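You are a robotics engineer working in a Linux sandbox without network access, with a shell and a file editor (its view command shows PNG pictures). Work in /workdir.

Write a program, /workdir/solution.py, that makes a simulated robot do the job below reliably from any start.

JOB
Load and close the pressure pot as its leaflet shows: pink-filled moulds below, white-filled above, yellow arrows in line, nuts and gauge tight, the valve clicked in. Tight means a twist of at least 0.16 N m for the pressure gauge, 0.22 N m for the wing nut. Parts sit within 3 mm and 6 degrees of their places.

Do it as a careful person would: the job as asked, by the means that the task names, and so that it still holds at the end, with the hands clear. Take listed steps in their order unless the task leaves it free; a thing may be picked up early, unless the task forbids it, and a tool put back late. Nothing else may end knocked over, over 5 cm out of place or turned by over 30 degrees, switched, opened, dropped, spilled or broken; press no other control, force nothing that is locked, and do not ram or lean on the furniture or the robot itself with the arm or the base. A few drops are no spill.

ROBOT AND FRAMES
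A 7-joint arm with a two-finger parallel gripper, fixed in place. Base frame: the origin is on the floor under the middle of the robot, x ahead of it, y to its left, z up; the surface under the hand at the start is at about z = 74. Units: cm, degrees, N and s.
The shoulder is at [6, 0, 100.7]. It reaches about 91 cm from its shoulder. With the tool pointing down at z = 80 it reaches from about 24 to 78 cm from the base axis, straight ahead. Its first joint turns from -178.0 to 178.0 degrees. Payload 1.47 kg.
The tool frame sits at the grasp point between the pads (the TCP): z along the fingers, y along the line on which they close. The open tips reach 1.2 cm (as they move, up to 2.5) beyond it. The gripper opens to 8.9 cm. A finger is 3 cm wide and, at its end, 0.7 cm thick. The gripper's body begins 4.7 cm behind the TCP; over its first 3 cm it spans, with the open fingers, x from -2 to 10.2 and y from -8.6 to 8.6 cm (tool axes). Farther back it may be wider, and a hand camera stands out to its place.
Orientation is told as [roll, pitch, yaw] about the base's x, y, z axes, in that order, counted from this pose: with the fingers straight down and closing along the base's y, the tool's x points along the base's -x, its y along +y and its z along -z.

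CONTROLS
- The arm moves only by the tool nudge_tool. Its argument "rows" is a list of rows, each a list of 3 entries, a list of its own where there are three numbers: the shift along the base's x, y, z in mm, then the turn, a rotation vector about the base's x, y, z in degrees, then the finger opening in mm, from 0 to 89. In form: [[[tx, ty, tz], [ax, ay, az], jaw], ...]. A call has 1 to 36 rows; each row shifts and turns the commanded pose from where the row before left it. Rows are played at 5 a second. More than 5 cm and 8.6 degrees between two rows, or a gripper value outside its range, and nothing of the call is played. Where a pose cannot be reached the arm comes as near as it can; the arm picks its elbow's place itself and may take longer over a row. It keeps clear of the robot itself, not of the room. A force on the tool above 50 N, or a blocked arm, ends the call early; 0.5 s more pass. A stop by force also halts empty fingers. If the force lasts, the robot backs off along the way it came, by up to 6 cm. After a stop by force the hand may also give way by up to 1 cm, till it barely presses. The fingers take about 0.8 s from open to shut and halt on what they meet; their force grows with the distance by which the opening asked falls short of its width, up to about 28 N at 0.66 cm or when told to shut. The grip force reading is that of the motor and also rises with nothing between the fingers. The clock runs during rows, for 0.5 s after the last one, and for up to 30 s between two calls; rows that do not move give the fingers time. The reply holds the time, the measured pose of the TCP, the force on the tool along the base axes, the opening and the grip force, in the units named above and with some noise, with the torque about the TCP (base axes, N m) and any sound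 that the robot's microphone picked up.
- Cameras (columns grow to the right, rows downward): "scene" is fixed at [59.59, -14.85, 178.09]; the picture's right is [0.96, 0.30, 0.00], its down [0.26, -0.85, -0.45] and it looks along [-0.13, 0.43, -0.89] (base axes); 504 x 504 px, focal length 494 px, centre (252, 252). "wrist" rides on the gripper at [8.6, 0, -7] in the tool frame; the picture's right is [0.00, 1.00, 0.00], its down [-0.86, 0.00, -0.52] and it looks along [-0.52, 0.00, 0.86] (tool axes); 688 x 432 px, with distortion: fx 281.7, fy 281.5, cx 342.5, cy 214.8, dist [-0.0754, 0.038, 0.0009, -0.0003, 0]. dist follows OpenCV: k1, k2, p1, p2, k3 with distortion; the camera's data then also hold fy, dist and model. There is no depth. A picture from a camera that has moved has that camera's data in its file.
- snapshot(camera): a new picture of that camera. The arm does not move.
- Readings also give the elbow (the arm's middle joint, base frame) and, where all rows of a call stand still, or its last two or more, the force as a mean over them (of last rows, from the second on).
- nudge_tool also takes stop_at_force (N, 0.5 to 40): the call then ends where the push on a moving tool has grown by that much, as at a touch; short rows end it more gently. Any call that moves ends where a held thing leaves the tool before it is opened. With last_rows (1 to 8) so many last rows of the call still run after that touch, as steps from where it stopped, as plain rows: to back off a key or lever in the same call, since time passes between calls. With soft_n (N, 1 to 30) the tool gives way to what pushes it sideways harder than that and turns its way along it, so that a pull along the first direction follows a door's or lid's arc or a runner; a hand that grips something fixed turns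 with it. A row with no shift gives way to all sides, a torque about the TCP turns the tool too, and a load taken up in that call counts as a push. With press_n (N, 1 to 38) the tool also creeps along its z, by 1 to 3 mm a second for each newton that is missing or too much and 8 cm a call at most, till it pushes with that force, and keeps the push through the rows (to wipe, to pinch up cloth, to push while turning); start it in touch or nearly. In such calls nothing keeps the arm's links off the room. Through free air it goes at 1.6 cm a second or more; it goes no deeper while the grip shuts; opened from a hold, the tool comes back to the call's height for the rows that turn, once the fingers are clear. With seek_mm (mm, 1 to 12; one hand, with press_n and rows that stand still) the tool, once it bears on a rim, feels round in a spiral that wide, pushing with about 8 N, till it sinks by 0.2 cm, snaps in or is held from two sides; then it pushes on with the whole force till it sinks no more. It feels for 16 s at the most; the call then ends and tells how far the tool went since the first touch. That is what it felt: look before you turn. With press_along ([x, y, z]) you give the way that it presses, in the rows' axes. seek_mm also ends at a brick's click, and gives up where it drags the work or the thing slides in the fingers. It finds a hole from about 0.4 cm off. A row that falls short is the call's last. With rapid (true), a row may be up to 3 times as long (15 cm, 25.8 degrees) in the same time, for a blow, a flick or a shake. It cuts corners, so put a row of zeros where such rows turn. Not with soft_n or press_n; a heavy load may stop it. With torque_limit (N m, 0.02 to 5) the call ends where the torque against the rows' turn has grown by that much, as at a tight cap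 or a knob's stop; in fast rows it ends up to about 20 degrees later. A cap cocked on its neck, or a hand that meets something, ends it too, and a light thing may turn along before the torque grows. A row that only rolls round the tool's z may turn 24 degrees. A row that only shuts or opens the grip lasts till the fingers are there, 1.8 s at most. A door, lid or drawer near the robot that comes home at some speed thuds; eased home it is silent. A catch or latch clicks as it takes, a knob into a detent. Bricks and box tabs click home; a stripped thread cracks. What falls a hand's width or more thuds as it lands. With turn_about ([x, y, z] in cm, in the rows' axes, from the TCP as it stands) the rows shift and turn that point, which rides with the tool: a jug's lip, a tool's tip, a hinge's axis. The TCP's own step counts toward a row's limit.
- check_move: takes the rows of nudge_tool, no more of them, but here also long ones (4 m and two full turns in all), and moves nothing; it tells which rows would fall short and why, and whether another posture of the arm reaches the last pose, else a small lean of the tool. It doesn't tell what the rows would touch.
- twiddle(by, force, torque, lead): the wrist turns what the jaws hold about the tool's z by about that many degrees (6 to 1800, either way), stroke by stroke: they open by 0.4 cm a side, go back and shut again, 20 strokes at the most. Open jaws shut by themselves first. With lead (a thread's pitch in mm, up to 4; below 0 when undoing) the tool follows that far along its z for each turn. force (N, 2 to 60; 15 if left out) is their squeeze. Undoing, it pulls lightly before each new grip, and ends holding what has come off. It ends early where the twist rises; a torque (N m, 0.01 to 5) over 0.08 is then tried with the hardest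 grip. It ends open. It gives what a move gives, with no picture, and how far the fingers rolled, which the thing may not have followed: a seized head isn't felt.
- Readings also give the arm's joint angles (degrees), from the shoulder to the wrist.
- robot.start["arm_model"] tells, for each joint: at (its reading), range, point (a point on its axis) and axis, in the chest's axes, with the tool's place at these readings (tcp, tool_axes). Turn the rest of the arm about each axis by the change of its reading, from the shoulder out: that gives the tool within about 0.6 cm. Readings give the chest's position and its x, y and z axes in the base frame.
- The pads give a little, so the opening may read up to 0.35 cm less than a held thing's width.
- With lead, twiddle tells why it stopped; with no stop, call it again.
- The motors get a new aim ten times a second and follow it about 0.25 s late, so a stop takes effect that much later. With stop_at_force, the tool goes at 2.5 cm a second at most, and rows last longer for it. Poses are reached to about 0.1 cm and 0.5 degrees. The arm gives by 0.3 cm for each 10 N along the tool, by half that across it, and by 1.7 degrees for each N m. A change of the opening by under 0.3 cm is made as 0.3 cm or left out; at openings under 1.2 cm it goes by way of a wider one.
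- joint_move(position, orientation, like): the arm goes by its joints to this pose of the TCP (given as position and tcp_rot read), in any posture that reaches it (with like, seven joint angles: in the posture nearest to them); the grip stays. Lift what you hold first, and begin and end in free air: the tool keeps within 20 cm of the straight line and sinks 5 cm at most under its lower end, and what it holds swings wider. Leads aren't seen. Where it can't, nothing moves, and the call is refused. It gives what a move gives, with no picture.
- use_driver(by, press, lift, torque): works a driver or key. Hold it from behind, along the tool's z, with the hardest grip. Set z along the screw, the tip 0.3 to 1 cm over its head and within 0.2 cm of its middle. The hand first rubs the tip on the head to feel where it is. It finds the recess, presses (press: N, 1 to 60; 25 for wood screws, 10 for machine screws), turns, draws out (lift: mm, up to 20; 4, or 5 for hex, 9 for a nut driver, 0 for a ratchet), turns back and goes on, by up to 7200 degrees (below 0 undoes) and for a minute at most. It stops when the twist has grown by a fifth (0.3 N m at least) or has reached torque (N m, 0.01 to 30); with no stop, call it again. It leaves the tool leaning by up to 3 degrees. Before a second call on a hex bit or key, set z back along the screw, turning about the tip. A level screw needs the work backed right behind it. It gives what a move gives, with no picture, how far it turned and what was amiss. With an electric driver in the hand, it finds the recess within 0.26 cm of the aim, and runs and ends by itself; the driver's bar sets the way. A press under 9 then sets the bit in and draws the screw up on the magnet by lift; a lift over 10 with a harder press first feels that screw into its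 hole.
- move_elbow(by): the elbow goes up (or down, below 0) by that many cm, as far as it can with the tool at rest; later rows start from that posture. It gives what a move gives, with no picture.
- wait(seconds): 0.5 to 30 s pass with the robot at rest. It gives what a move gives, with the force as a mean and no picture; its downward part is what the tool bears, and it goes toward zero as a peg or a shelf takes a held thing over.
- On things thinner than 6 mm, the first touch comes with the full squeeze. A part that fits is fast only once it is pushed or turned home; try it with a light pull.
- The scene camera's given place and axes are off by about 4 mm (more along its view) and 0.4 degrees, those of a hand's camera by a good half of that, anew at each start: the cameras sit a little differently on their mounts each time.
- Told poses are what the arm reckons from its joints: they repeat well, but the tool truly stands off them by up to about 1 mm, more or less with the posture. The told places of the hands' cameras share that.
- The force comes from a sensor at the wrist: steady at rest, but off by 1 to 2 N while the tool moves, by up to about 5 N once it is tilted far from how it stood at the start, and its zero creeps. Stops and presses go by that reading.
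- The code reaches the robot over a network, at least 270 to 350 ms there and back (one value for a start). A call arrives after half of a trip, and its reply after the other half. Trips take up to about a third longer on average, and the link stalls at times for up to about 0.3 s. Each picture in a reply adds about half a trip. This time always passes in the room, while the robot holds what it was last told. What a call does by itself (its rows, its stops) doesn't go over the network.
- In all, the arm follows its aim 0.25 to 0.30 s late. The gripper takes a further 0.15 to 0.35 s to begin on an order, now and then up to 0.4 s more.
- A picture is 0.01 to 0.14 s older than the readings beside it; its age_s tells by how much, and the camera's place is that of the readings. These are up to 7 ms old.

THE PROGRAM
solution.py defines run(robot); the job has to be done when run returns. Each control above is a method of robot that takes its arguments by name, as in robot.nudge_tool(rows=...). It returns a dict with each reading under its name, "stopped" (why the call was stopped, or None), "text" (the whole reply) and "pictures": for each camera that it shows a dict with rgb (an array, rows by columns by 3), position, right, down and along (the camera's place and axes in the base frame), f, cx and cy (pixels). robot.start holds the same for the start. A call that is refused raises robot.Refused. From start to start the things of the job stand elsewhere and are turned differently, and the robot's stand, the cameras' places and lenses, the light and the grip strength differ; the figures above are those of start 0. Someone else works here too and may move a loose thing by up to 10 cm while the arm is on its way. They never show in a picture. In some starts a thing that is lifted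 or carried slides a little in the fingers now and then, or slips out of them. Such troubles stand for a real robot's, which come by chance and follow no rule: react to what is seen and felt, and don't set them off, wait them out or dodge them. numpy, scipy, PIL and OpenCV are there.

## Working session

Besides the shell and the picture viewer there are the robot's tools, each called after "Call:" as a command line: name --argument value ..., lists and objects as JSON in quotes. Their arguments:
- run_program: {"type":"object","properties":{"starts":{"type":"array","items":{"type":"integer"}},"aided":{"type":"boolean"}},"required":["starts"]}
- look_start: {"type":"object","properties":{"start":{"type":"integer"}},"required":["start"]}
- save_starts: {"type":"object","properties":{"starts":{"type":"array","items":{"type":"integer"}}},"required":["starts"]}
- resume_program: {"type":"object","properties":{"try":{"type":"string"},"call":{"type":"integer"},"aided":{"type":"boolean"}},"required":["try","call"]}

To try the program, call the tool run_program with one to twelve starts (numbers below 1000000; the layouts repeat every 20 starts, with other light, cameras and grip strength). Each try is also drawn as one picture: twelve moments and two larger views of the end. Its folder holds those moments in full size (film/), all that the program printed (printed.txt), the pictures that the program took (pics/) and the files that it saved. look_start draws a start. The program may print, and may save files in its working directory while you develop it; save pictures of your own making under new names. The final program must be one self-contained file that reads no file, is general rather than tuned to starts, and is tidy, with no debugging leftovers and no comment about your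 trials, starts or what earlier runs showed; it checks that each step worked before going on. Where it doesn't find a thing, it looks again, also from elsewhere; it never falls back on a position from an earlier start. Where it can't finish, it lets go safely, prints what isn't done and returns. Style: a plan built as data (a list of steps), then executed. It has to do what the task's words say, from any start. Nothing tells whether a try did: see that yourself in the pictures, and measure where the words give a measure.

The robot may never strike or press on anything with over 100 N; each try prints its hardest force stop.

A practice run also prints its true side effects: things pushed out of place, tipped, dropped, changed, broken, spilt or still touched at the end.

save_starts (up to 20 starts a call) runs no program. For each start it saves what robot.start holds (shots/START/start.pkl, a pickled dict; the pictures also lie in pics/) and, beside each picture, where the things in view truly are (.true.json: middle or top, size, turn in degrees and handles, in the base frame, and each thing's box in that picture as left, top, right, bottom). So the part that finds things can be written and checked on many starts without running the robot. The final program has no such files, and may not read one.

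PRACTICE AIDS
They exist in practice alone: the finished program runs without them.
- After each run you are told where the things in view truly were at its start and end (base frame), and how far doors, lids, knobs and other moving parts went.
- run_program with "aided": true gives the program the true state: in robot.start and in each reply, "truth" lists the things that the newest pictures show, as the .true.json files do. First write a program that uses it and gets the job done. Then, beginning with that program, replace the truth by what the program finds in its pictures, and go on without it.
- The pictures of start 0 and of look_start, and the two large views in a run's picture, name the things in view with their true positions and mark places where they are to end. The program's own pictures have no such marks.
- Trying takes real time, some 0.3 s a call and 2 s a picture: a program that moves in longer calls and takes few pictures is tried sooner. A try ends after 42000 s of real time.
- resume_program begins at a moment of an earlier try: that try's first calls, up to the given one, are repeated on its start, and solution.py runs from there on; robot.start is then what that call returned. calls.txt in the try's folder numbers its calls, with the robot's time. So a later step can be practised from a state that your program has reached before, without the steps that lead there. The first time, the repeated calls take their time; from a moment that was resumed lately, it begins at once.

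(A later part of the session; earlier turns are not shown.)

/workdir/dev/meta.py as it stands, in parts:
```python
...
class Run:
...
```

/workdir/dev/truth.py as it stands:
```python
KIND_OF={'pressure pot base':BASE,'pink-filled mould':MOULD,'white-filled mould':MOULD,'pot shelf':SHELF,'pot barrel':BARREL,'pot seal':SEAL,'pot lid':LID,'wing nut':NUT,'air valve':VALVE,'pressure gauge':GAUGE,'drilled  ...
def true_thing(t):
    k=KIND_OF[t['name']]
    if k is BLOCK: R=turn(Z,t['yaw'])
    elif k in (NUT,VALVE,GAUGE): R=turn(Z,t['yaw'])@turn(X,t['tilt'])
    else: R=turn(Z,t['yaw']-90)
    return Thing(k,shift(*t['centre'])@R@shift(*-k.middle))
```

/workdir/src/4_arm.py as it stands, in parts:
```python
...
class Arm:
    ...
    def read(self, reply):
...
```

```bash
cd /workdir; cat src/a_fasten.py src/b_job.py; cat dev/shim.py dev/build.py dev/meta.py; cat dev/lg dev/moves.py
```

```text
# ---------------------------------------------------------------- fastening

Wrench = namedtuple('Wrench', 'tool_at first last opening squeeze width slack')
"""A way to turn a part: the tool's pose by angle, the free arc, the jaws' openings, and the angle that the part lags."""

Thread = namedtuple('Thread', 'pitch free most twist')
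"""A thread's pitch, the degrees that it surely turns freely and at the most, and the twist to which it is tightened."""

THREADS = {NUT: Thread(0.125, 1900, 3600, 0.33), GAUGE: Thread(0.1, 800, 2200, 0.25)}
VALVE_PRESSES = pinches((0, 0, 3.85), 0.0, 0.0, ALL_ROUND, (0, 15, 30), 0.0)


class Fastener:
    """Turns the nuts and the gauge and presses the valve home. Angles count clockwise, the way that tightens."""

    def __init__(self, scene, planner):
        self.scene, self.planner, self.arm, self.mover = scene, planner, scene.arm, scene.mover
        self.turned = {}

    def free_arc(self, tool_at, opening, thing):
        """The first and last angle of the longest arc on which the tool's poses are in reach and clear."""
        angles = np.arange(0, 360, 10.0)
        margin, joints, _ = self.mover.rate(tool_at(angles), hand_skin(opening), self.scene.relief(thing))
        order = np.roll(np.arange(36), -joints[:, 6].argmin())
        free = np.r_[False, (margin[order] >= 0) & (np.abs(joints[order, 6]) < 155), False]
        starts, ends = np.flatnonzero(np.diff(free)).reshape(-1, 2).T
        if not len(starts):
            return 0.0, 0.0
        best = (ends - starts).argmax()
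        return angles[order[starts[best]]], angles[order[starts[best]]] + 10.0 * (ends - starts - 1)[best]

    def fork(self, nut):
        """The fingers as a loose fork round a nut's wings, leaning as little as the reach allows."""
        centre = place_of(raised(self.scene.seat_pose(nut.seat), 0.6))
        across = unit(np.cross(centre - self.mover.chain.shoulder, Z))
        for lean in (0, 4, 8, 12, 16, 20):
            def tool_at(angles):
                return shift(*centre) @ turn(across, lean) @ turn(-Z, angles) @ HAND_DOWN @ shift(z=0.8 - tip_reach(2.2))
            wrench = Wrench(tool_at, *self.free_arc(tool_at, 5.0, nut), 5.0, 2.2, 2.2, 29)
            if wrench.last - wrench.first >= 220:
                return wrench._replace(last=(wrench.first + wrench.last + 210) / 2)
        raise Trouble('a wing nut is out of reach')

    def clamp(self, gauge):
        """The fingers as a clamp round the gauge's head, tilted as little as the reach allows."""
        seat = self.scene.seat_pose(gauge.seat)
        axis = shift(*place_of(seat)) @ shift(z=-min(self.turned.get(gauge, 0) / 3600, 0.3))
        for tilt in (0, 10, 20, 30):
            grip = pinches((0, 0, 2.9), 4.12, 5.2, (0,), (tilt,), 0.9)[0]
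            def tool_at(angles):
                return axis @ turn(-Z, angles) @ grip.pose
            wrench = Wrench(tool_at, *self.free_arc(tool_at, grip.opening, gauge), grip.opening, 0.0, grip.width, 0)
            if wrench.last - wrench.first >= 140 - 3 * tilt:
                return wrench
        raise Trouble('the gauge is out of reach')

    def twist(self, point):
        """The torque that the tool meets about the vertical through a point."""
        return (self.arm.torque + np.cross((place_of(self.arm.pose) - point) / 100, self.arm.force))[2]

    def sweep(self, tool_at, start, end, step, **options):
        """Turns the tool from one angle toward another, and gives the angle that it came to."""
        rolls_only = angle_between(tool_at(0.0)[:3, 2], tool_at(90.0)[:3, 2]) < 0.01
        count = int(abs(end - start) / min(step, 21 if rolls_only else 7)) + 1
        if self.arm.follow(tool_at(np.linspace(start, end, count + 1)[1:]), **options):
            return end
        if 'torque' not in self.arm.stopped:
            raise Trouble(self.arm.stopped)
        angles = np.linspace(start, end, 600)
        return angles[length(rotation_vector(tool_at(angles) @ inverse(self.arm.pose))).argmin()]

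    def stroke(self, tool_at, angle, end, step, twist, gauge_twist):
        """Turns on to the end angle, creeping once there is resistance. Gives the angle, and whether the twist was met."""
        creeps = 0
        while angle < end:
            met = gauge_twist()
            if met >= twist:
                return angle, True
            if creeps > 0 or met > 0.1:
                angle, creeps = self.sweep(tool_at, angle, angle + max((twist - met) / 0.08, 1), 3), creeps - 1
            else:
                angle, creeps = self.sweep(tool_at, angle, end, step, torque_limit=0.12), 4
        return angle, gauge_twist() >= twist

    def screw(self, thing, until):
        """Turns a nut or the gauge, stroke by stroke, till it has gone `until` degrees in all. True once it is tight."""
        arm, thread, axis = self.arm, THREADS[thing.kind], place_of(thing.pose)
        wrench = self.fork(thing) if thing.kind is NUT else self.clamp(thing)

        def first_angle():
            latest = wrench.last - wrench.slack - 15
            return latest - (latest + heading(thing.pose[:3, 0])) % 180 if thing.kind is NUT else wrench.first

        angle, tight = first_angle(), False
        self.mover.travel(raised(wrench.tool_at(angle), 3.2), self.scene.relief(), opening=wrench.opening)
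        arm.close_in(raised(wrench.tool_at(angle), 2.5))
        if not arm.close_in(wrench.tool_at(angle), 0.4, stop_at_force=8):
            raise Trouble(f'the fingers met something beside the {thing.kind.name}')
        offset = place_of(arm.aim - wrench.tool_at(angle))
        while True:
            before, start, idle = self.turned.get(thing, 0), angle, self.twist(axis)
            sinking = thread.pitch / 360 * (thing.kind is GAUGE and before < 1100)

            def tool_at(angles):
                return shift(*offset) @ shift(z=-sinking * (angles - start)) @ wrench.tool_at(angles)

            arm.set_jaw(wrench.squeeze)
            if abs(arm.width - wrench.width) > 0.5:
                raise Trouble(f'the fingers did not close properly on the {thing.kind.name}')
            goal = min(until, thread.free) if before < thread.free - 5 else until
            end = min(wrench.last, start + wrench.slack + goal - before)
            angle, tight = self.stroke(tool_at, start, end, 21 if goal <= thread.free else 3, thread.twist,
                                       lambda: self.twist(axis) - idle)
            went = max(angle - wrench.slack - start, 0)
            self.turned[thing] = before + went
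            thing.pose = thing.pose @ turn(-Z, went) @ shift(z=-thread.pitch * went / 360)
            arm.set_jaw(wrench.opening)
            if tight or before + went > until - 5:
                arm.go(raised(arm.aim, 3.0), 1.0)
                return tight
            offset = offset - Z * sinking * went
            angle = self.sweep(lambda angles: shift(*offset) @ wrench.tool_at(angles), angle, first_angle(), 21)

    def press_valve(self, valve):
        """Presses on the valve's cap with the shut fingertips, harder and harder. True once it has clicked."""
        arm, pose = self.arm, self.scene.seat_pose(valve.seat)
        costs = self.planner.grip_costs(VALVE_PRESSES, raised(pose, -0.5)[None], self.scene.relief(valve))[0]
        costs += [press.cost for press in VALVE_PRESSES]
        if not np.isfinite(costs.min()):
            raise Trouble('the valve is out of reach')
        tool = pose @ VALVE_PRESSES[costs.argmin()].pose
        self.mover.travel(raised(tool, 1.5), self.scene.relief(), opening=0.0)
        arm.close_in(raised(tool, 0.7))
        arm.close_in(raised(tool, -0.9), 0.15, stop_at_force=4)
        clicked = False
        for force in (15, 26, 38):
            if not clicked:
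                arm.follow([arm.aim] * 12, press_n=force, press_along=[0, 0, -1])
                clicked = 'snap' in arm.text or 'click' in arm.text
        arm.go(raised(arm.aim, 2.5), 1.0)
        return clicked


# ---------------------------------------------------------------- the job

class Job:
    """The actions that the plan's steps name. Each raises Trouble unless it has seen or felt that it worked."""

    def __init__(self, robot):
        self.arm = Arm(robot)
        self.mover = Mover(self.arm)
        self.scene = Scene(self.arm, self.mover)
        self.planner = Planner(self.mover)
        self.hand = Hand(self.scene)
        self.fastener = Fastener(self.scene, self.planner)

    def survey(self):
        self.scene.survey()

    def calibrate(self):
        self.scene.calibrate()

    def choose(self, seat):
        """The loose part that goes into a seat."""
        loose = self.scene.loose(seat.kind)
        if not seat.pink:
            return min(loose, key=lambda thing: length(thing.middle - self.scene.base.middle))
        if max(thing.pinkness for thing in loose) < 0.4:
            for thing in loose:
                self.scene.locate(thing)
        pinkest = max(loose, key=lambda thing: thing.pinkness)
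        if pinkest.pinkness < 0.2:
            raise Trouble('no pink-filled mould is to be seen')
        return pinkest

    def install(self, seat):
        """Brings a part to its seat, by way of the table where it needs a new grip."""
        scene, hand, thing = self.scene, self.hand, self.choose(seat)
        for _ in range(8):
            scene.locate(thing)
            seats = scene.seat_pose(seat) @ turn(Z, np.arange(0, 360, seat.period or 15))
            move = self.planner.next_carry(thing, seats, scene.relief(thing), scene.table)
            if not hand.pick(thing, move.grip):
                continue
            if move.final:
                hand.fit_in(move.goal, seat)
                self.confirm(thing, seat)
                return
            hand.set_down(move.goal)
        raise Trouble(f'the {seat.kind.name} does not come to lie so that it can be fitted')

    def confirm(self, thing, seat):
        """Makes sure that a part sits in its seat."""
        fit = self.scene.inspect(thing, seat)
        pose = self.scene.seat_pose(seat)
        yaw = heading((inverse(pose) @ fit.pose)[:3, 0])
        thing.pose, thing.seat = pose @ turn(Z, yaw - wrapped(yaw, seat.period) if seat.period else yaw), seat
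        return (Thing(thing.kind, fit.pose).middle - thing.middle).round(2), rotation_vector(fit.pose @ inverse(thing.pose)).round(1)

    def make_room(self, seats):
        """Moves small parts away that would be hard to get at once these seats are taken."""
        scene = self.scene
        coming = [Thing(seat.kind, scene.seat_pose(seat)) for seat in seats]
        for thing in scene.loose(NUT) + scene.loose(VALVE) + scene.loose(GAUGE):
            now, later = (self.planner.grip_costs(thing.kind.grips, thing.pose[None], Relief(scene.known(thing) + more))[0]
                          for more in ([], coming))
            if later.min() > 2.5 and np.isfinite(later).sum() < np.isfinite(now).sum():
                scene.locate(thing)
                move = self.planner.relocation(thing, Relief(scene.known(thing)), scene.table)
                if self.hand.pick(thing, move.grip):
                    self.hand.set_down(move.goal)

    def run_down(self, seat):
        self.fastener.screw(self.scene.occupant(seat), THREADS[NUT].free)

    def tighten(self, seats):
        """Turns the nuts crosswise, half a turn at a time, till all are tight in one round."""
        nuts, fastener = [self.scene.occupant(seat) for seat in seats], self.fastener
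        while not all([fastener.screw(nut, fastener.turned[nut] + 180) for nut in nuts]):
            if max(fastener.turned[nut] for nut in nuts) > THREADS[NUT].most:
                raise Trouble('a wing nut turns without getting tight')

    def click_valve(self):
        if not self.fastener.press_valve(self.scene.occupant(VALVE_PORT)):
            raise Trouble('the valve did not click')

    def tighten_gauge(self):
        if not self.fastener.screw(self.scene.occupant(GAUGE_PORT), THREADS[GAUGE].most):
            raise Trouble('the gauge turns without getting tight')

    def withdraw(self):
        self.scene.look(place_of(self.scene.base.pose) + 12 * Z, 32, 30)

    def recover(self):
        """Puts down what the hand holds, and gets the hand clear."""
        hand, arm = self.hand, self.arm
        if hand.thing:
            hand.check_grip()
            thing = hand.thing
            spot = self.planner.free_spots(thing.kind, self.scene.relief(thing), self.scene.table)[0]
            hand.set_down(shift(*(spot - thing.middle[:2]), TABLE - carry(thing.pose, thing.kind.skin)[:, 2].min()) @ thing.pose)
        arm.set_jaw(max(arm.jaw, arm.width + 1))
        arm.go(raised(arm.aim, 3.0), 1.0)


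Step = namedtuple('Step', 'text action arguments', defaults=[()])

PLAN = [
    Step('find the parts', Job.survey),
    Step('measure the base', Job.calibrate),
    *[Step('put a pink-filled mould on the base', Job.install, [seat]) for seat in LOWER_TRAYS],
    Step('stand the shelf over them', Job.install, [SHELF_SEAT]),
    *[Step('put a white-filled mould on the shelf', Job.install, [seat]) for seat in UPPER_TRAYS],
    Step('make room round the pot', Job.make_room, [[BARREL_SEAT, LID_SEAT, *NUT_SEATS]]),
    Step('put the barrel on', Job.install, [BARREL_SEAT]),
    Step('put the seal on the barrel', Job.install, [SEAL_SEAT]),
    Step('put the lid on with the arrows in line', Job.install, [LID_SEAT]),
    *[step for seat in NUT_SEATS for step in (Step('put a wing nut on its stud', Job.install, [seat]),
                                              Step('run the wing nut down', Job.run_down, [seat]))],
    Step('tighten the wing nuts crosswise', Job.tighten, [NUT_SEATS]),
    Step('put the valve in its port', Job.install, [VALVE_PORT]),
    Step('press the valve till it clicks', Job.click_valve),
    Step('put the gauge in its port', Job.install, [GAUGE_PORT]),
    Step('screw the gauge tight', Job.tighten_gauge),
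    Step('take the hand away', Job.withdraw),
]
ATTEMPTS = 3


def perform(job, step, refusal):
    """Does one step, anew after trouble. Gives the last trouble if it could not be done."""
    for _ in range(ATTEMPTS):
        try:
            step.action(job, *step.arguments)
            return None
        except (Trouble, refusal) as trouble:
            reason = str(trouble)
        try:
            job.recover()
        except (Trouble, refusal):
            pass
    return reason


def run(robot):
    job = Job(robot)
    for number, step in enumerate(PLAN):
        reason = perform(job, step, robot.Refused)
        if reason:
            print(f'Stopped: {reason}. Not done:', '; '.join(left.text for left in PLAN[number:]))
            return
    print('The pressure pot is loaded and closed.')


# ================= dev shim
import pickle, time, traceback, sys
_L=open('log.txt','w'); _M=dict(pics={},fits=[],states={},calls={}); _S=dict(n=CALL0,t=0,truth=[],job=None,depth=0,troubles=[])
_KINDS={k.name:k for k in globals().values() if isinstance(k,Kind)}
_SEATS=[BASE_SEAT,*LOWER_TRAYS,SHELF_SEAT,*UPPER_TRAYS,BARREL_SEAT,SEAL_SEAT,LID_SEAT,*NUT_SEATS,VALVE_PORT,GAUGE_PORT]
def _f(a,d=2): return '('+' '.join('%.*f'%(d,x) for x in np.ravel(a))+')'
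def _log(*a): print(*a,file=_L); _L.flush()
class _Proxy:
    def __init__(s,robot): s.r=robot; s.Refused=robot.Refused; s.start=dict(robot.start)
    def __getattr__(s,name):
        def call(**k):
            try: o=getattr(s.r,name)(**k)
            except s.r.Refused as e: _log('   REFUSED',name,str(e)[:300]); raise
            _S['n']+=1; n=_S['n']; _S['t']=o.get('t',_S['t'])
            if name=='snapshot':
                p=o['pictures'][k['camera']]; p['n']=n; _S['truth']=o.get('truth',[]); a=_S['job'].arm
                _M['pics'][n]=dict({x:y for x,y in p.items() if x!='rgb'},truth=_S['truth'],tool=a.pose,w=a.width)
            else:
                _M['calls'][n]=(name,k,{x:y for x,y in o.items() if x not in('pictures','truth')})
                ex={x:y for x,y in k.items() if x not in('rows','position','orientation','like','press_along')}
                r=k.get('rows'); tx=[l for l in o['text'].split('\n') if any(w in l for w in('heard','left the','sank','felt','short'))]
                _log('   c%d %.0fs'%(n,_S['t']),name[:5],*(['%dr'%len(r),_f(np.sum([x[0] for x in r],0),1),'%.0f°'%length(np.sum([x[1] for x in r],0)),'j%.0f'%r[-1][2]] if r else []),ex or '','>',_f(o['position']),'F'+_f(o['ft_force'],1),'Tz%.2f'%o['ft_torque'][2],'w%.2f'%o['grip_width'],str(o['stopped'] or '')[:70],' | '.join(tx)[:250])
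            return o
        return call
def _err(kind,pose):
    c=[true_thing(t) for t in _S['truth'] if t['name'] in KIND_OF and KIND_OF[t['name']].name==kind.name]
    if not c: return None
    m=Thing(kind,pose).middle; o=min(c,key=lambda o:length(o.middle-m))
    return np.r_[m-o.middle,wrapped(heading(pose[:3,0])-heading(o.pose[:3,0]),kind.period) if kind.period else 0]
def _hook(fn):
  def w(kind,pose,views,*a,**k):
    f=fn(kind,pose,views,*a,**k); who=sys._getframe(1).f_code.co_name
    if who not in('<listcomp>','<genexpr>','settle','fit_resting'):
        e=_err(kind,f.pose); d=f.pose@inverse(pose); job=_S['job']
        _M['fits'].append(dict(who=who,kind=kind.name,pose=pose,pics=[v.picture['n'] for v in views],args=a,fit=tuple(f),err=e,mount=views[0].eye.mount,things=_things(job),step=_S.get('step')))
        if who!='gone' or f.support<.3: _log('  fit#%d'%(len(_M['fits'])-1),who,kind.name,[v.picture['n'] for v in views],'s%.2f n%d'%(f.support,f.samples),'d'+_f(Thing(kind,f.pose).middle-Thing(kind,pose).middle),_f(rotation_vector(d),1),'' if e is None else 'err'+_f(e))
    return f
  return w
fit_edges=_hook(fit_edges); fit_resting=_hook(fit_resting)
def _things(job): return [(t.kind.name,t.pose,None if t.seat is None else _SEATS.index(t.seat),t.pinkness) for t in job.scene.things]
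def _trace(cls,name,show=lambda a,r:''):
    fn=getattr(cls,name)
    def w(*a,**k):
        _log(' >',name,*[x.kind.name for x in a if hasattr(x,'kind')]); r=fn(*a,**k); s=show(a,r)
        if s: _log(' =',name,s)
        return r
    setattr(cls,name,w)
def _tilt(p): return '%.0f'%angle_between(p[:3,2],-Z)
_trace(Scene,'locate',lambda a,r:_f(a[1].middle)+' pink%.2f err'%a[1].pinkness+_f(_err(a[1].kind,a[1].pose) if _err(a[1].kind,a[1].pose) is not None else []))
_trace(Scene,'search_table',lambda a,r:'missing '+str([t.kind.name for t in r]))
for _n in('next_carry','relocation'): _trace(Planner,_n,lambda a,r:'cost%.1f w%.1f final%d tilt %s>%s'%(r.cost,r.grip.width,r.final,_tilt(a[1].pose@r.grip.pose),_tilt(r.goal@r.grip.pose)))
for _n in('set_down','fit_in','let_go'): _trace(Hand,_n)
_trace(Hand,'pick',lambda a,r:'' if r else '!! MOVED')
for _n in('lower','feel_in'): _trace(Hand,_n,lambda a,r:'%.2f'%r)
for _n in('screw','press_valve'): _trace(Fastener,_n,lambda a,r:'%s %.0f'%(r,a[0].turned.get(a[1],0)))
_trace(Job,'confirm',lambda a,r:_f(r[0])+_f(r[1],1) if r else '')
_trace(Job,'recover')
_init=Trouble.__init__
def _ti(s,*a): _init(s,*a); _log('!! TROUBLE',*a); _S['troubles'].append('%d:%s'%(_S.get('step',-1),str(a[0])[:60]))
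Trouble.__init__=_ti
_perform=perform
def perform(job,step,refusal):
    i=[k for k,s in enumerate(PLAN) if s is step][0]; _S['step']=i; _S['job']=job; sc=job.scene
    if STATE and i<STATE['step']: return None
    if STATE and i==STATE['step']:
        for t,(k,p,s,pk) in zip(sc.things,STATE['things']): t.pose,t.seat,t.pinkness=None if p is None else np.array(p),None if s is None else _SEATS[s],pk
        sc.eye=Eye.__new__(Eye); sc.eye.__dict__.update({k:np.array(v,np.float32 if k=='table_rgb' else float) for k,v in STATE['eye'].items()}); sc.table=np.array(STATE['table'],np.float32); job.arm.aim=np.array(STATE['aim']); job.arm.jaw=STATE['jaw']; job.fastener.turned={sc.things[int(k)]:v for k,v in STATE['turned'].items()}
    if sc.eye: _M['states'][i]=dict(step=i,call=_S['n'],things=_things(job),eye=dict(sc.eye.__dict__),table=sc.table,aim=job.arm.aim,jaw=job.arm.jaw,turned={sc.things.index(t):v for t,v in job.fastener.turned.items()},start=_S['start'])
    if i>LAST: return 'dev stop'
    _log('STEP',i,step.text,'call',_S['n'],'t%.0f cpu%.0f'%(_S['t'],time.process_time()))
    return _perform(job,step,refusal)
_run=run
def run(robot):
    p=_Proxy(robot); keys=('arm_model','chest position','chest axes')
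    if STATE: p.start.update(STATE['start'])
    _S['start']={k:p.start[k] for k in keys}
    import io,contextlib; out=io.StringIO()
    try:
        with contextlib.redirect_stdout(out): _run(p)
    except Exception: _log(traceback.format_exc()); print(traceback.format_exc()[-600:])
    finally:
        if _S['job'] and _S['job'].scene.eye: _M['eye']=dict(_S['job'].scene.eye.__dict__); _M['end']=_things(_S['job'])
        pickle.dump(_M,open('meta.pkl','wb')); _log(out.getvalue()); print(out.getvalue()[:70].strip(),_S['troubles'][:8])
#!/usr/bin/env python3
"""build.py [final] [last=N] [from=RUN:STEP]"""
import sys,glob,pickle,json,numpy as np
a=dict(x.split('=') if '=' in x else (x,1) for x in sys.argv[1:])
s=''.join(open(f).read() for f in sorted(glob.glob('/workdir/src/*.py')))
if 'final' not in a:
    st=None; call=0
    if 'from' in a:
        r,i=a['from'].split(':'); d=glob.glob(f'/workdir/runs/{r}*')[0]; st=pickle.load(open(d+'/meta.pkl','rb'))['states'][int(i)]; call=st['call']; print('resume',d.split('/')[-1],'call',call)
        st=json.loads(json.dumps(st,default=lambda o:o.tolist()))
    s+='\n\nSTATE=%r\nCALL0=%d\nLAST=%s\n'%(st,call,a.get('last',99))+open('/workdir/dev/truth.py').read()+open('/workdir/dev/shim.py').read()
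    if 'extra' in a: s+=open(a['extra']).read()
compile(s,'s','exec'); open('/workdir/solution.py','w').write(s)
import glob,pickle
exec(open('/workdir/dev/truth.py').read())
KINDS={k.name:k for k in list(globals().values()) if isinstance(k,Kind)}
class Run:
    def __init__(s,name):
        s.d=sorted(glob.glob(f'/workdir/runs/{name}*'))[0]; s.M=pickle.load(open(s.d+'/meta.pkl','rb')); s.fits=s.M['fits']
        s.files=dict(zip(sorted(s.M['pics'])[::-1],sorted(glob.glob(s.d+'/pics/*_wrist.png'),key=lambda f:int(f.split('/')[-1].split('_')[0]))[::-1]))
        s.eye=Eye.__new__(Eye); s.eye.__dict__.update(s.M['eye'])
    def view(s,n):
        p=dict(s.M['pics'][n]); p['rgb']=cv2.imread(s.files[n])[...,::-1].copy(); return View(p,s.eye,p['w'])
    def truth(s,n,kind=None): return [true_thing(t) for t in s.M['pics'][n]['truth'] if t['name'] in KIND_OF and (kind is None or KIND_OF[t['name']] is kind)]
    def show(s,i,r=110,k=4,dots=True,j=0,kind=None,pose=None,gain=1.3):
        f=s.fits[i]; v=s.view(f['pics'][j]); kind=kind or KINDS[f['kind']]; pose=f['fit'][0] if pose is None else pose
        im=crop(overlay(v,[(kind,pose)] if dots else [],gain,k),v,Thing(kind,pose).middle,r,k).copy(); cv2.putText(im,'%d %s'%(i,f['who']),(3,14),0,.5,(255,255,0),1); return im
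def overlay(view,items,gain=1.3,k=2):
    im=cv2.resize(np.clip(view.picture['rgb']*gain,0,255).astype(np.uint8),None,fx=k,fy=k,interpolation=cv2.INTER_CUBIC)
    for kind,pose in items:
        P,f,n,w=trace_edges(kind,pose,view,2)
        if not len(P): continue
        u=view.project(carry(pose,P)); m=np.abs(((u-f)*n).sum(1))
        for a,b,c in zip(u,w,m): cv2.circle(im,tuple(np.round((a+.5)*k-.5).astype(int).tolist()),1 if k>2 else 0,(0,255,0) if b>.5 and c<1.2 else (255,0,0),-1)
    return im
def crop(im,view,point,r,k=2):
    x,y=((view.project(np.array([point]))[0]+.5)*k).astype(int); im=cv2.copyMakeBorder(im,r,r,r,r,cv2.BORDER_CONSTANT); return im[max(y,0):y+2*r,max(x,0):x+2*r]
#!/bin/bash
# lg RUN FROM TO [calls]: log of steps FROM..TO
f=$(ls -d /workdir/runs/$1* | head -1)/log.txt
awk -v a=$2 -v b=$3 '/^STEP/{s=$2} s>=a&&s<=b' $f | ( [ -n "$4" ] && cat || grep -v "^   c" ) | grep -v "^ > \(locate\|next_carry\|lower\|let_go\|pick\|search_table\|relocation\)" | sed -E "s/'stop_at_force': /sf/; s/'torque_limit': /tl/; s/stopped in row ([0-9]+): the force on the tool changed.*/STOPF\1/; s/stopped in row ([0-9]+): the torque.*/STOPT\1/; s/-0\.0+([ )])/0\1/g; s/([ (])0\.0+([ )])/\10\2/g; s/([ (])0\.0+([ )])/\10\2/g; s/wing nut/nut/; s/([ (-])0\./\1./g" | cut -c1-190
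import pickle,glob,sys,numpy as np
d=sorted(glob.glob('/workdir/runs/'+sys.argv[1]+'*'))[0]; M=pickle.load(open(d+'/meta.pkl','rb')); last=None
for n,p in M['pics'].items():
    for t in p['truth']:
        if t['name']=='pressure pot base':
            c=np.r_[t['centre'][:2],t['yaw']/10]
            if last is None or np.abs(c-last).max()>.15: print('pic',n,'(prev',pn if last is not None else 0,')',t['centre'],t['yaw']); last=c
            pn=n
```

```bash
cd /workdir; ls runs | tail -8; python3 dev/moves.py 017_start7; dev/lg 017_start7 11 11 c | tail -150 | cut -c1-170 | head -120
```

```text
014_start9
015_start0
016_start0
016_start7
017_start0
017_start13
017_start7
017_start9
pic 2 (prev 0 ) [59.7, 41.8, 79.4] 40.0
 = feel_in .19
   c303 575s nudge 3r (0 0 11.1) 0° j0  > (69.25 43.06 88.41) F(-.7 -.3 -.1) Tz-.01 w1.52  
  fit#78 sight nut [304] s0.48 n135 d(.05 .04 .08) (-2.6 2.7 .2) err(-.05 .08 .15 17.67)
  fit#79 track_pot lid [304] s0.83 n93 d(-.01 -.02 0) (0 0 0) err(-.16 .04 -.07 .27)
   c305 577s nudge 2r (-1.5 -1.0 -4.7) 2° j0 {sf4} > (69.13 42.97 88.07) F(-.6 -.3 -.1) Tz-.02 w1.52  
   c306 578s nudge 9r (-.2 0 -12.8) 0° j0 {sf4} > (69.19 42.97 87.52) F(-.2 -.2 .7) Tz-.02 w1.52 STOPF5
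 = lower .28
 > feel_in
   c307 586s nudge 5r (0 0 0) 0° j0 {'press_n': 8, 'seek_mm': 3} > (69.17 42.97 87.50) F(-.6 -.3 .7) Tz-.02 w1.52 stopped in row 5: it sank and bears again, or is held fr
 = feel_in .26
   c308 588s nudge 3r (0 0 10.4) 0° j0  > (69.17 42.96 88.56) F(-.7 -.5 -.1) Tz-.01 w1.52  
  fit#80 sight nut [309] s0.50 n134 d(.06 .01 .06) (-1.0 1.3 .2) err(-.03 .06 .35 17.37)
  fit#81 track_pot lid [309] s0.83 n93 d(.02 -.03 0) (0 0 -.1) err(-.14 0 -.07 .20)
   c310 590s nudge 3r (-1.4 -.7 -6.8) 1° j0 {sf4} > (69.05 42.91 87.91) F(-.7 -.3 -.3) Tz-.02 w1.52  
   c311 592s nudge 8r (-.2 -.2 -11.8) 0° j0 {sf4} > (69.16 42.93 87.53) F(-.7 -.4 .6) Tz-.03 w1.52 STOPF5
 = lower .35
 > feel_in
   c312 610s nudge 5r (0 0 0) 0° j0 {'press_n': 8, 'seek_mm': 3} > (69.11 42.94 87.44) F(-11.7 -7.2 9.1) Tz-.05 w1.52  
 = feel_in .26
   c313 611s nudge 3r (0 0 10.4) 0° j0  > (69.12 42.95 87.44) F(-3.9 -2.5 -1.6) Tz-.04 w1.52  
!! TROUBLE the nut does not go into its place
 > recover
 > set_down
   c314 613s nudge 1r (0 0 15.2) 0° j0  > (69.37 42.98 89.55) F(-.9 -.3 -.1) Tz-.03 w1.52  
   c315 616s joint  > (29.92 47.92 90.20) F(-.6 -.2 -.1) Tz-.02 w1.52  
   c316 621s nudge 7r (0 0 -116.8) 0° j0 {sf12} > (30.11 47.99 78.46) F(-1.0 -.3 -.1) Tz-.03 w1.52  
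   c317 624s nudge 4r (-.5 0 -9.4) 0° j0 {sf4} > (30.05 47.96 77.38) F(-.9 -.3 -.1) Tz-.02 w1.52  
   c318 626s nudge 10r (.1 .3 -13.6) 0° j0 {sf4} > (30.07 47.99 77.00) F(-1.0 -.5 .5) Tz-.03 w1.52 STOPF6
 = lower .18
   c319 627s nudge 1r (0 0 0) 0° j30  > (30.05 48.01 77.02) F(-.8 -.3 .3) Tz-.02 w3.04  
   c320 629s nudge 4r (0 0 32.5) 0° j30  > (29.94 47.96 80.33) F(-.6 -.4 .1) Tz-.02 w3.04  
   c321 630s nudge 1r (0 0 0) 0° j40  > (29.97 47.95 80.31) F(-1.0 -.3 .1) Tz-.03 w4.03  
   c322 632s nudge 4r (0 0 30.0) 0° j40  > (29.97 47.95 83.21) F(-.7 -.2 0) Tz-.03 w4.03  
   c323 634s nudge 1r (0 0 0) 0° j89  > (30.00 47.97 83.22) F(-.7 -.4 -.1) Tz-.01 w8.87  
   c324 636s joint  > (28.39 44.61 82.69) F(-.5 -.9 .1) Tz-.02 w8.87  
 = locate (29.89 47.97 75.09) pink0.00 err(-.11 -.03 0 .33)
 = next_carry cost4.5 w1.6 final1 tilt 15>15
   c326 640s joint  > (30.33 48.18 82.01) F(-1.0 -.6 .1) Tz0.01 w8.87  
   c327 642s nudge 1r (0 0 0) 0° j30  > (30.37 48.21 82.04) F(-.9 -.4 .2) Tz0.00 w2.94  
   c328 644s nudge 2r (0 0 -20.3) 0° j30 {sf12} > (30.32 48.15 79.92) F(-.7 -.4 .2) Tz-.01 w2.94  
  fit#82 pick nut [329] s0.77 n171 d(-.03 -.03 0) (0 0 .2) err(-.14 -.06 0 .57)
   c330 646s nudge 1r (0 0 -6.5) 0° j30  > (30.32 48.21 79.34) F(-.7 -.4 .3) Tz-.01 w2.94  
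   c331 648s nudge 8r (0 -.6 -23.3) 0° j30 {sf6} > (30.30 48.04 76.99) F(-.7 -.4 .3) Tz-.01 w2.94  
   c332 650s nudge 1r (0 0 0) 0° j0  > (30.30 48.03 76.99) F(-.8 -.4 .1) Tz-.01 w1.61  
   c333 651s wait {'seconds': .5} > (30.30 48.04 76.99) F(-.9 -.4 0) Tz-.01 w1.61  
   c334 653s nudge 5r (0 0 20.0) 0° j0 {sf20} > (30.33 48.14 79.04) F(-.7 -.2 -.1) Tz-.02 w1.61  
 > fit_in nut
  fit#83 sight nut [335] s0.82 n131 d(.09 .03 .05) (-.4 1.1 -.3) err(-.04 .06 .09 .58)
   c336 656s nudge 6r (0 0 110.0) 0° j0  > (30.36 48.09 90.09) F(-.9 -.4 -.6) Tz-.02 w1.61  
   c337 658s joint  > (69.30 43.07 89.95) F(-1.2 -.3 -.2) Tz-.02 w1.61  
   c338 659s nudge 1r (0 0 -13.8) 0° j0 {sf12} > (69.28 43.13 88.61) F(-.8 -.4 -.1) Tz-.01 w1.61  
  fit#84 sight nut [339] s0.69 n182 d(.06 .13 .10) (-1.7 3.8 -4.1) err(0 .08 .15 1.92)
  fit#85 track_pot lid [339] s0.72 n67 d(-.04 .07 0) (0 0 -.2) err(-.18 .07 -.07 .04)
   c340 661s nudge 3r (-2.0 -1.7 -6.7) 6° j0 {sf4} > (69.11 42.90 87.97) F(-1.0 -.5 -.1) Tz-.01 w1.61  
   c341 663s nudge 8r (-.3 .6 -11.8) 0° j0 {sf4} > (69.10 42.90 87.54) F(-.5 -.5 .1) Tz-.03 w1.52 STOPF4
 = lower .30
 > feel_in
   c342 669s nudge 5r (0 0 0) 0° j0 {'press_n': 8, 'seek_mm': 3} > (69.08 42.88 87.53) F(-.4 -.7 .9) Tz-.02 w1.52 stopped in row 5: it sank and bears again, or is held fr
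 = feel_in .29
   c343 670s nudge 3r (0 0 10.1) 0° j0  > (69.11 42.91 88.58) F(-.9 -.3 .5) Tz-.02 w1.52  
  fit#86 sight nut [344] s0.46 n176 d(.06 .03 -.02) (1.0 -1.1 .7) err(-.06 .04 .18 13.59)
  fit#87 track_pot lid [344] s0.75 n64 d(-.01 -.01 0) (0 0 -.1) err(-.19 .06 -.07 -.02)
   c345 672s nudge 3r (-.7 .3 -6.2) 3° j0 {sf4} > (69.08 42.95 87.93) F(-1.0 -.3 -.2) Tz-.02 w1.52  
   c346 674s nudge 8r (-.4 -.1 -11.2) 0° j0 {sf4} > (69.16 42.92 87.54) F(1.8 .4 -.2) Tz-.02 w1.52 STOPF5
 = lower .28
 > feel_in
   c347 692s nudge 5r (0 0 0) 0° j0 {'press_n': 8, 'seek_mm': 3} > (69.18 42.93 87.47) F(-8.9 -2.6 10.0) Tz-.06 w1.52  
 = feel_in .21
   c348 693s nudge 3r (0 0 10.9) 0° j0  > (69.19 42.94 87.47) F(-3.7 .9 -1.2) Tz-.05 w1.52  
  fit#88 sight nut [349] s0.40 n175 d(.02 .01 .07) (-.6 1.7 0) err(-.02 .02 .25 13.90)
  fit#89 track_pot lid [349] s0.74 n62 d(0 -.02 0) (0 0 0) err(-.19 .03 -.07 -.02)
   c350 695s nudge 3r (-1.5 -.3 10.9) 2° j0 {sf6} > (69.16 42.93 87.47) F(-1.1 -.2 .9) Tz-.04 w1.52 STOPF2
  fit#90 sight nut [351] s0.40 n175 d(.02 .01 .09) (-1.4 2.9 .1) err(.05 .02 .27 14.10)
  fit#91 track_pot lid [351] s0.74 n62 d(-.01 0 0) (0 0 0) err(-.20 .03 -.07 .01)
   c352 697s nudge 3r (-1.3 -.1 10.9) 2° j0 {sf6} > (69.04 42.90 88.56) F(-1.0 -.4 -.2) Tz-.02 w1.52  
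  fit#92 sight nut [353] s0.53 n177 d(-.01 .01 .06) (-1.7 2.1 1.8) err(0 .10 .23 15.53)
  fit#93 track_pot lid [353] s0.66 n73 d(.01 -.01 0) (0 0 0) err(-.19 .02 -.07 -.02)
   c354 699s nudge 3r (-.5 -.6 -6.6) 3° j0 {sf4} > (68.95 42.87 87.89) F(-1.0 -.4 .2) Tz-.01 w1.52  
   c355 701s nudge 8r (.4 -.3 -11.4) 0° j0 {sf4} > (69.06 42.82 87.47) F(-.6 -.1 .7) Tz-.05 w1.52 STOPF5
 = lower .27
 > feel_in
   c356 706s nudge 5r (0 0 0) 0° j0 {'press_n': 8, 'seek_mm': 3} > (69.03 42.79 87.46) F(-1.4 -.3 .4) Tz-.01 w1.52 stopped in row 5: it sank and bears again, or is held f
 = feel_in .26
   c357 708s nudge 3r (0 0 10.4) 0° j0  > (69.03 42.80 88.53) F(-.9 .1 -.6) Tz-.05 w1.52  
!! TROUBLE the nut does not go into its place
 > recover
 > set_down
   c358 709s nudge 1r (0 0 15.0) 0° j0  > (69.01 42.77 89.94) F(-1.2 -.4 -.5) Tz-.02 w1.52  
   c359 712s joint  > (30.05 47.96 89.98) F(-1.0 -.4 0) Tz-.03 w1.52  
   c360 718s nudge 7r (0 0 -116.6) 0° j0 {sf12} > (30.02 47.91 78.38) F(-1.1 -.4 .1) Tz-.02 w1.52  
   c361 720s nudge 3r (.3 .2 -8.4) 0° j0 {sf4} > (30.13 47.94 77.53) F(-1.1 -.5 .3) Tz-.01 w1.52  
   c362 722s nudge 10r (-.8 -.1 -14.9) 0° j0 {sf4} > (30.07 47.96 77.02) F(-1.3 -.5 .8) Tz-.02 w1.52 STOPF7
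 = lower .18
   c363 724s nudge 1r (0 0 0) 0° j30  > (30.07 47.96 77.03) F(-1.0 -.2 .4) Tz-.02 w3.04  
   c364 725s nudge 4r (0 0 32.6) 0° j30  > (30.03 47.98 80.24) F(-1.0 -.3 .2) Tz-.02 w3.04  
   c365 727s nudge 1r (0 0 0) 0° j40  > (30.04 47.92 80.32) F(-.8 -.2 .1) Tz-.02 w4.03  
   c366 729s nudge 4r (0 0 30.0) 0° j40  > (30.05 47.93 83.30) F(-1.0 -.3 .1) Tz-.03 w4.03  
   c367 730s nudge 1r (0 0 0) 0° j89  > (30.06 47.93 83.27) F(-1.1 -.3 .2) Tz-.03 w8.87  
   c368 733s joint  > (28.39 44.63 82.69) F(-.9 -.5 -.1) Tz-.06 w8.87  
 = locate (30.03 47.98 75.09) pink0.00 err(-.07 -.02 0 .38)
 = next_carry cost4.5 w1.6 final1 tilt 15>15
   c370 737s joint  > (30.54 48.02 82.03) F(-.7 -.4 .3) Tz0.00 w8.87  
   c371 739s nudge 1r (0 0 0) 0° j30  > (30.51 48.03 82.03) F(-.7 -.3 .1) Tz0.00 w3.01  
   c372 741s nudge 2r (0 0 -20.3) 0° j30 {sf12} > (30.51 48.05 79.92) F(-.6 -.2 .4) Tz-.01 w3.01  
  fit#94 pick nut [373] s0.80 n171 d(.01 .04 0) (0 0 -.1) err(-.07 .02 0 .31)
   c374 742s nudge 1r (.2 .5 -6.5) 0° j30  > (30.50 48.09 79.36) F(-.7 -.2 .2) Tz0.00 w3.01  
   c375 745s nudge 8r (.3 .1 -23.5) 0° j30 {sf6} > (30.53 48.11 77.05) F(-.9 -.3 .4) Tz-.01 w3.01  
   c376 746s nudge 1r (0 0 0) 0° j0  > (30.54 48.09 77.04) F(-.8 -.2 .4) Tz-.01 w1.61  
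   c377 748s wait {'seconds': .5} > (30.54 48.09 77.04) F(-.7 -.3 .4) Tz0.00 w1.61  
   c378 750s nudge 5r (0 0 20.0) 0° j0 {sf20} > (30.51 48.05 79.00) F(-.8 -.3 -.2) Tz-.02 w1.61  
 > fit_in nut
  fit#95 sight nut [379] s0.73 n133 d(.03 .07 .10) (-.4 2.4 -.2) err(-.05 .05 .06 -.85)
   c380 752s nudge 7r (0 0 110.2) 0° j0  > (30.57 48.15 90.07) F(-.8 -.6 -.1) Tz0.00 w1.61  
   c381 755s joint  > (69.34 42.99 90.00) F(-1.0 -.2 0) Tz-.02 w1.61  
   c382 756s nudge 1r (0 0 -13.7) 0° j0 {sf12} > (69.26 43.01 88.58) F(-.8 -.4 .1) Tz-.01 w1.61  
  fit#96 sight nut [383] s0.84 n132 d(.08 .02 .07) (-.9 2.2 .3) err(-.03 .02 .09 .21)
  fit#97 track_pot lid [383] s0.68 n69 d(0 .03 0) (0 0 -.1) err(-.18 .05 -.07 -.13)
   c384 758s nudge 3r (-1.2 -.6 -6.1) 2° j0 {sf4} > (69.18 42.93 88.10) F(-1.0 -.2 0) Tz-.01 w1.61  
   c385 760s nudge 9r (-.3 .2 -12.8) 0° j0 {sf4} > (69.25 42.91 87.49) F(-.6 -.5 .6) Tz-.02 w1.61 STOPF6
 = lower .22
```

```bash
cd /workdir; dev/lg 017_start7 11 11 c | tail -32 | cut -c1-200; cat <<'E' | dev/v
exec(open('/workdir/dev/meta.py').read())
R=Run('017_start7')
for n in (312,313,314):
    print(n,R.M['calls'][n][2]['text'][:900]); print()
E
```

```text
   c385 760s nudge 9r (-.3 .2 -12.8) 0° j0 {sf4} > (69.25 42.91 87.49) F(-.6 -.5 .6) Tz-.02 w1.61 STOPF6
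 = lower .22
 > feel_in
   c386 766s nudge 5r (0 0 0) 0° j0 {'press_n': 8, 'seek_mm': 3} > (69.18 42.89 87.50) F(-.7 -.3 .9) Tz-.02 w1.61 stopped in row 5: it sank and bears again, or is held from two sides;  stopp
 = feel_in .23
   c387 768s nudge 3r (0 0 10.7) 0° j0  > (69.20 42.87 88.56) F(-1.1 -.3 0) Tz-.01 w1.61  
  fit#98 sight nut [388] s0.89 n182 d(.03 .04 .07) (-.4 1.4 -3.4) err(.05 .08 .23 .67)
  fit#99 track_pot lid [388] s0.72 n61 d(0 -.01 0) (0 0 0) err(-.18 .04 -.07 -.12)
   c389 770s nudge 3r (-1.3 .3 -6.6) 3° j0 {sf4} > (69.09 42.90 87.85) F(-.9 -.2 .1) Tz-.03 w1.61  
   c390 771s nudge 8r (-.2 0 -11.0) 0° j0 {sf4} > (69.14 42.90 87.49) F(-1.0 -.7 .4) Tz-.02 w1.61 STOPF5
 = lower .29
 > feel_in
   c391 777s nudge 5r (0 0 0) 0° j0 {'press_n': 8, 'seek_mm': 3} > (69.08 42.83 87.47) F(-.7 -.2 .7) Tz0.01 w1.61 stopped in row 5: it sank and bears again, or is held from two sides;  stopp
 = feel_in .27
   c392 779s nudge 3r (0 0 10.3) 0° j0  > (69.07 42.88 88.57) F(-.5 .1 .7) Tz-.03 w1.61  
  fit#100 sight nut [393] s0.78 n180 d(.10 0 .07) (-1.4 2.5 -2.5) err(-.04 .09 .31 2.47)
  fit#101 track_pot lid [393] s0.72 n63 d(0 -.02 0) (0 0 .1) err(-.18 .02 -.07 -.05)
   c394 781s nudge 3r (-1.7 -.2 -7.4) 2° j0 {sf4} > (68.91 42.82 87.70) F(-.7 -.3 .9) Tz-.02 w1.61  
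   c395 783s nudge 7r (-.1 .4 -10.2) 0° j0 {sf4} > (68.96 42.80 87.48) F(-.3 -.2 1.2) Tz0.01 w1.52 STOPF3
 = lower .35
 > feel_in
   c396 791s nudge 5r (0 0 0) 0° j0 {'press_n': 8, 'seek_mm': 3} > (68.91 42.80 87.45) F(-.2 -.5 .7) Tz-.03 w1.52 stopped in row 5: it sank and bears again, or is held from two sides;  stopp
 = feel_in .32
   c397 792s nudge 2r (0 0 9.8) 0° j0  > (68.91 42.80 87.45) F(4.0 2.6 -8.7) Tz0.00 w1.52  
!! TROUBLE the nut does not go into its place
 > recover
 > set_down
   c398 793s nudge 1r (0 0 15.7) 0° j0  > (68.79 42.35 87.82) F(3.8 -.6 -18.6) Tz0.00 w1.52  
   c399 795s joint  > (55.65 47.92 90.08) F(1.6 -.3 .2) Tz0.02 w0.00 the held thing left the tool; the commanded pose is now the measured o stopped: the held thing left the tool; the command
!! TROUBLE the held thing left the tool; the commanded pose is now the measured one
Stopped: the nut does not go into its place. Not done: put a wing nut on its stud; run the wing nut down; put a wing nut on its stud; run the wing nut down; put a wing nut on its stud; run t

312 t: 609.8
position: [69.11, 42.94, 87.44]
tcp_rot: [0.5, 24.4, -138.0]
ft_force: [-11.7, -7.2, 9.1]
mean force: [-0.17, -1.3, 6.89]
ft_torque: [-0.07, 0.06, -0.05]
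grip_width: 1.52
gripper_force: 28.4
joint angles: [33.0, 48.7, 1.0, 69.4, 3.6, 37.8, -10.8]
elbow: [27.3, 13.9, 116.11]
joints allow a turn about the tool's z of: [210.0, -190.0]
the tool went since the first touch: [-0.02, 0.01, -0.05]
chest position: [-0.03, -0.03, 100.7]
chest axes: [[1.0, 0.0, 0.0005], [0.0, 1.0, 0.0003], [-0.0005, -0.0003, 1.0]]

313 t: 611.3
position: [69.12, 42.95, 87.44]
tcp_rot: [0.3, 24.1, -138.0]
ft_force: [-3.9, -2.5, -1.6]
ft_torque: [-0.09, -0.02, -0.04]
grip_width: 1.52
gripper_force: 27.5
joint angles: [32.8, 48.8, 1.2, 69.0, 3.7, 38.4, -10.9]
elbow: [27.38, 13.9, 116.09]
joints allow a turn about the tool's z of: [210.0, -190.0]
chest position: [0.01, 0.0, 100.7]
chest axes: [[1.0, 0.0, 0.0], [0.0, 1.0, 0.0], [0.0, 0.0, 1.0]]

314 t: 613.3
position: [69.37, 42.98, 89.55]
tcp_rot: [0.4, 24.8, -138.0]
ft_force: [-0.9, -0.3, -0.1]
ft_torque: [0.03, -0.11, -0.03]
grip_width: 1.52
gripper_force: 27.8
joint angles: [32.7, 47.5, 1.3, 68.1, 3.7, 39.8, -10.9]
elbow: [27.11, 13.68, 116.61]
joints allow a turn about the tool's z of: [210.0, -180.0]
chest position: [0.01, 0.0, 100.7]
chest axes: [[1.0, 0.0, 0.0], [0.0, 1.0, 0.0], [0.0, 0.0, 1.0]]
```

```bash
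cd /workdir; dev/lg 017_start9 19 19 c | grep -v "joint\|j50  >" | cut -c1-150 | sed -E 's/^   c//; s/nudge //' | tail -90
```

```text
STEP 19 tighten the nuts crosswise call 792 t1655 cpu76
 > screw nut
795 1659s 1r (0 0 -.8) 0° j50 {sf12} > (48.06 30.00 89.90) F(-.5 0 -.1) Tz0.00 w4.97  
797 1662s 7r (0 -.8 -25.5) 0° j50 {sf8} > (48.01 30.03 86.68) F(-.5 0 .1) Tz0.00 w4.97  
798 1664s 1r (0 0 0) 0° j22  > (48.06 30.03 86.73) F(-.4 -.1 0) Tz0.00 w2.16  
799 1671s 29r (0 0 0) 84° j22 {tl0.12} > (47.97 30.03 86.71) F(-1.8 .9 -.3) Tz0.03 w2.21  
802 1677s 1r (0 0 0) 0° j22  > (48.07 30.04 86.73) F(-.5 .1 -.1) Tz0.01 w2.21  
803 1685s 36r (0 0 0) 106° j22 {tl0.12} > (48.10 30.00 86.71) F(-.3 -.2 -.1) Tz0.04 w2.24  
804 1689s 16r (0 0 0) 47° j22 {tl0.12} > (48.11 29.98 86.70) F(.2 -1.5 -.1) Tz0.02 w2.24  
 = screw False 2080
 > screw nut
809 1698s 1r (0 0 -.8) 0° j50 {sf12} > (45.23 49.31 89.91) F(-.5 0 -.1) Tz0.00 w4.99  
811 1702s 7r (.3 .2 -25.6) 0° j50 {sf8} > (45.17 49.28 86.57) F(-.6 -.2 .1) Tz0.02 w4.99  
812 1703s 1r (0 0 0) 0° j22  > (45.17 49.27 86.58) F(-.6 -.1 0) Tz0.02 w2.21  
813 1709s 26r (0 0 0) 75° j22 {tl0.12} > (45.19 49.25 86.62) F(-.2 0 0) Tz0.03 w2.29  
816 1715s 1r (0 0 0) 0° j22  > (45.20 49.22 86.65) F(-.5 -.1 -.2) Tz0.01 w2.16  
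817 1723s 36r (0 0 0) 107° j22 {tl0.12} > (45.20 49.23 86.61) F(1.4 -.8 -.1) Tz0.04 w2.21  
818 1728s 19r (0 0 0) 56° j22 {tl0.12} > (45.19 49.19 86.61) F(.1 -2.0 -.1) Tz0.05 w2.21  
 = screw False 2080
 > screw nut
823 1735s 1r (0 0 -.9) 0° j50 {sf12} > (56.26 38.20 89.92) F(-.4 -.2 -.1) Tz0.00 w4.99  
825 1738s 7r (.1 -.8 -25.2) 0° j50 {sf8} > (56.18 38.28 86.71) F(-.3 -.2 -.1) Tz0.01 w4.99  
826 1740s 1r (0 0 0) 0° j22  > (56.18 38.27 86.71) F(-.4 -.3 -.1) Tz0.00 w2.21  
827 1746s 23r (0 0 0) 69° j22 {tl0.12} > (56.18 38.26 86.66) F(-1.0 -.9 -.3) Tz0.04 w2.24  
830 1752s 1r (0 0 0) 0° j22  > (56.20 38.21 86.64) F(-.4 -.2 -.2) Tz0.00 w2.21  
831 1760s 36r (0 0 0) 107° j22 {tl0.12} > (56.31 38.23 86.63) F(1.2 -.5 -.2) Tz0.04 w2.24  
832 1765s 21r (0 0 0) 62° j22 {tl0.12} > (56.27 38.26 86.63) F(.2 -1.5 -.1) Tz0.03 w2.24  
 = screw False 2080
 > screw nut
837 1773s 1r (0 0 -.7) 0° j50 {sf12} > (36.99 41.06 89.95) F(-.6 -.3 -.3) Tz0.01 w5.04  
839 1776s 7r (-.4 -.6 -25.2) 0° j50 {sf8} > (36.94 41.03 86.68) F(-.2 -.1 -.2) Tz0.01 w5.04  
840 1778s 1r (0 0 0) 0° j22  > (36.97 41.03 86.68) F(-.4 -.2 -.1) Tz0.01 w2.24  
841 1784s 29r (0 0 0) 87° j22 {tl0.12} > (36.95 41.05 86.67) F(-.2 1.3 -.5) Tz0.03 w2.29  
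844 1791s 1r (0 0 0) 0° j22  > (36.98 40.99 86.70) F(-.4 -.1 -.2) Tz-.01 w2.16  
845 1800s 36r (0 0 0) 107° j22 {tl0.12} > (36.98 40.94 86.70) F(1.2 .3 0) Tz0.03 w2.16  
846 1804s 15r (0 0 0) 44° j22 {tl0.12} > (36.96 40.95 86.68) F(.1 -1.4 -.3) Tz0.04 w2.16  
 = screw False 2080
 > screw nut
851 1811s 1r (0 0 -.8) 0° j50 {sf12} > (48.04 30.03 89.99) F(-.7 0 -.3) Tz0.01 w4.97  
853 1815s 7r (-.1 .4 -24.1) 0° j50 {sf8} > (48.03 30.15 86.76) F(-.6 -.2 -.2) Tz0.01 w4.97  
854 1816s 1r (0 0 0) 0° j22  > (48.03 30.14 86.74) F(-.5 -.2 -.1) Tz0.01 w2.16  
855 1823s 29r (0 0 0) 84° j22 {tl0.12} > (48.00 30.13 86.79) F(-1.9 -1.1 -.2) Tz0.03 w2.21  
858 1829s 1r (0 0 0) 0° j22  > (48.04 30.18 86.76) F(-.5 -.1 -.2) Tz0.00 w2.21  
859 1836s 36r (0 0 0) 106° j22 {tl0.12} > (48.05 30.25 86.73) F(-.6 .1 -.2) Tz0.01 w2.81 STOPT24
860 1838s 2r (.1 -1.5 .1) 4° j22  > (48.05 30.13 86.71) F(-.4 0 -.2) Tz0.01 w2.24  
861 1840s 2r (0 0 0) 4° j22  > (48.01 30.09 86.73) F(-.3 -.1 -.3) Tz0.01 w2.81  
862 1842s 2r (0 0 0) 4° j22  > (48.08 30.14 86.72) F(.2 -.3 -.2) Tz0.07 w2.24  
863 1843s 2r (0 0 0) 3° j22  > (48.02 30.10 86.71) F(-.7 0 -.2) Tz0.00 w3.12  
864 1845s 24r (0 0 0) 70° j22 {tl0.12} > (48.16 30.32 86.75) F(2.3 2.4 -.2) Tz0.26 w2.08 STOPT3
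865 1846s 1r (-1.0 -2.2 -.1) 1° j22  > (48.14 30.15 86.72) F(3.7 3.3 -2.4) Tz0.16 w2.31  
866 1848s 1r (0 0 0) 2° j22  > (47.99 29.95 86.66) F(-.2 -.2 -.4) Tz0.01 w2.91  
867 1850s 2r (0 0 0) 4° j22  > (48.08 29.97 86.72) F(.6 .2 -.1) Tz0.11 w2.31 stopped in row 2: the held thing left the tool; the commanded p
!! TROUBLE stopped in row 2: the held thing left the tool; the commanded pose is now the measured one
 > recover
868 1852s 1r (0 0 0) 0° j33  > (48.06 29.92 86.74) F(-.5 -.2 -.4) Tz0.01 w3.28  
869 1853s 4r (0 0 30.0) 0° j33  > (48.04 29.98 89.76) F(-.3 -.2 -.3) Tz0.01 w3.28  
 > screw nut
870 1855s 1r (0 0 2.8) 0° j33  > (48.05 29.99 90.03) F(-.5 -.2 -.4) Tz0.01 w3.28  
873 1860s 1r (0 0 -.8) 0° j50 {sf12} > (48.03 30.04 89.87) F(-.5 -.1 -.5) Tz0.02 w4.99  
875 1864s 7r (-.3 -.1 -25.2) 0° j50 {sf8} > (48.05 30.06 86.73) F(-.6 -.1 -.3) Tz0.01 w4.99  
876 1866s 1r (0 0 0) 0° j22  > (48.00 29.97 86.77) F(-3.6 -3.4 2.1) Tz-.14 w3.64  
!! TROUBLE the fingers did not close properly on the nut
 > recover
877 1868s 1r (0 0 0) 0° j46  > (48.01 29.98 86.78) F(-.6 -.1 -.3) Tz0.01 w4.68  
878 1869s 4r (0 0 30.0) 0° j46  > (48.03 30.05 89.69) F(-.7 -.2 -.4) Tz0.01 w4.68  
 > screw nut
882 1875s 7r (-.6 -.2 -25.4) 0° j50 {sf8} > (48.03 30.01 86.68) F(-.5 -.1 -.2) Tz0.02 w4.97  
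883 1877s 1r (0 0 0) 0° j22  > (48.00 29.97 86.73) F(.4 -1.6 -.2) Tz-.01 w3.64  
!! TROUBLE the fingers did not close properly on the nut
 > recover
884 1878s 1r (0 0 0) 0° j46  > (47.96 30.07 86.71) F(-.6 -.3 -.2) Tz0.01 w4.68  
885 1880s 4r (0 0 30.0) 0° j46  > (47.95 30.03 89.73) F(-.6 -.2 -.2) Tz0.00 w4.68  
Stopped: the fingers did not close properly on the nut. Not done: tighten the wing nuts crosswise; put the valve in its port; press the valve till it 
```

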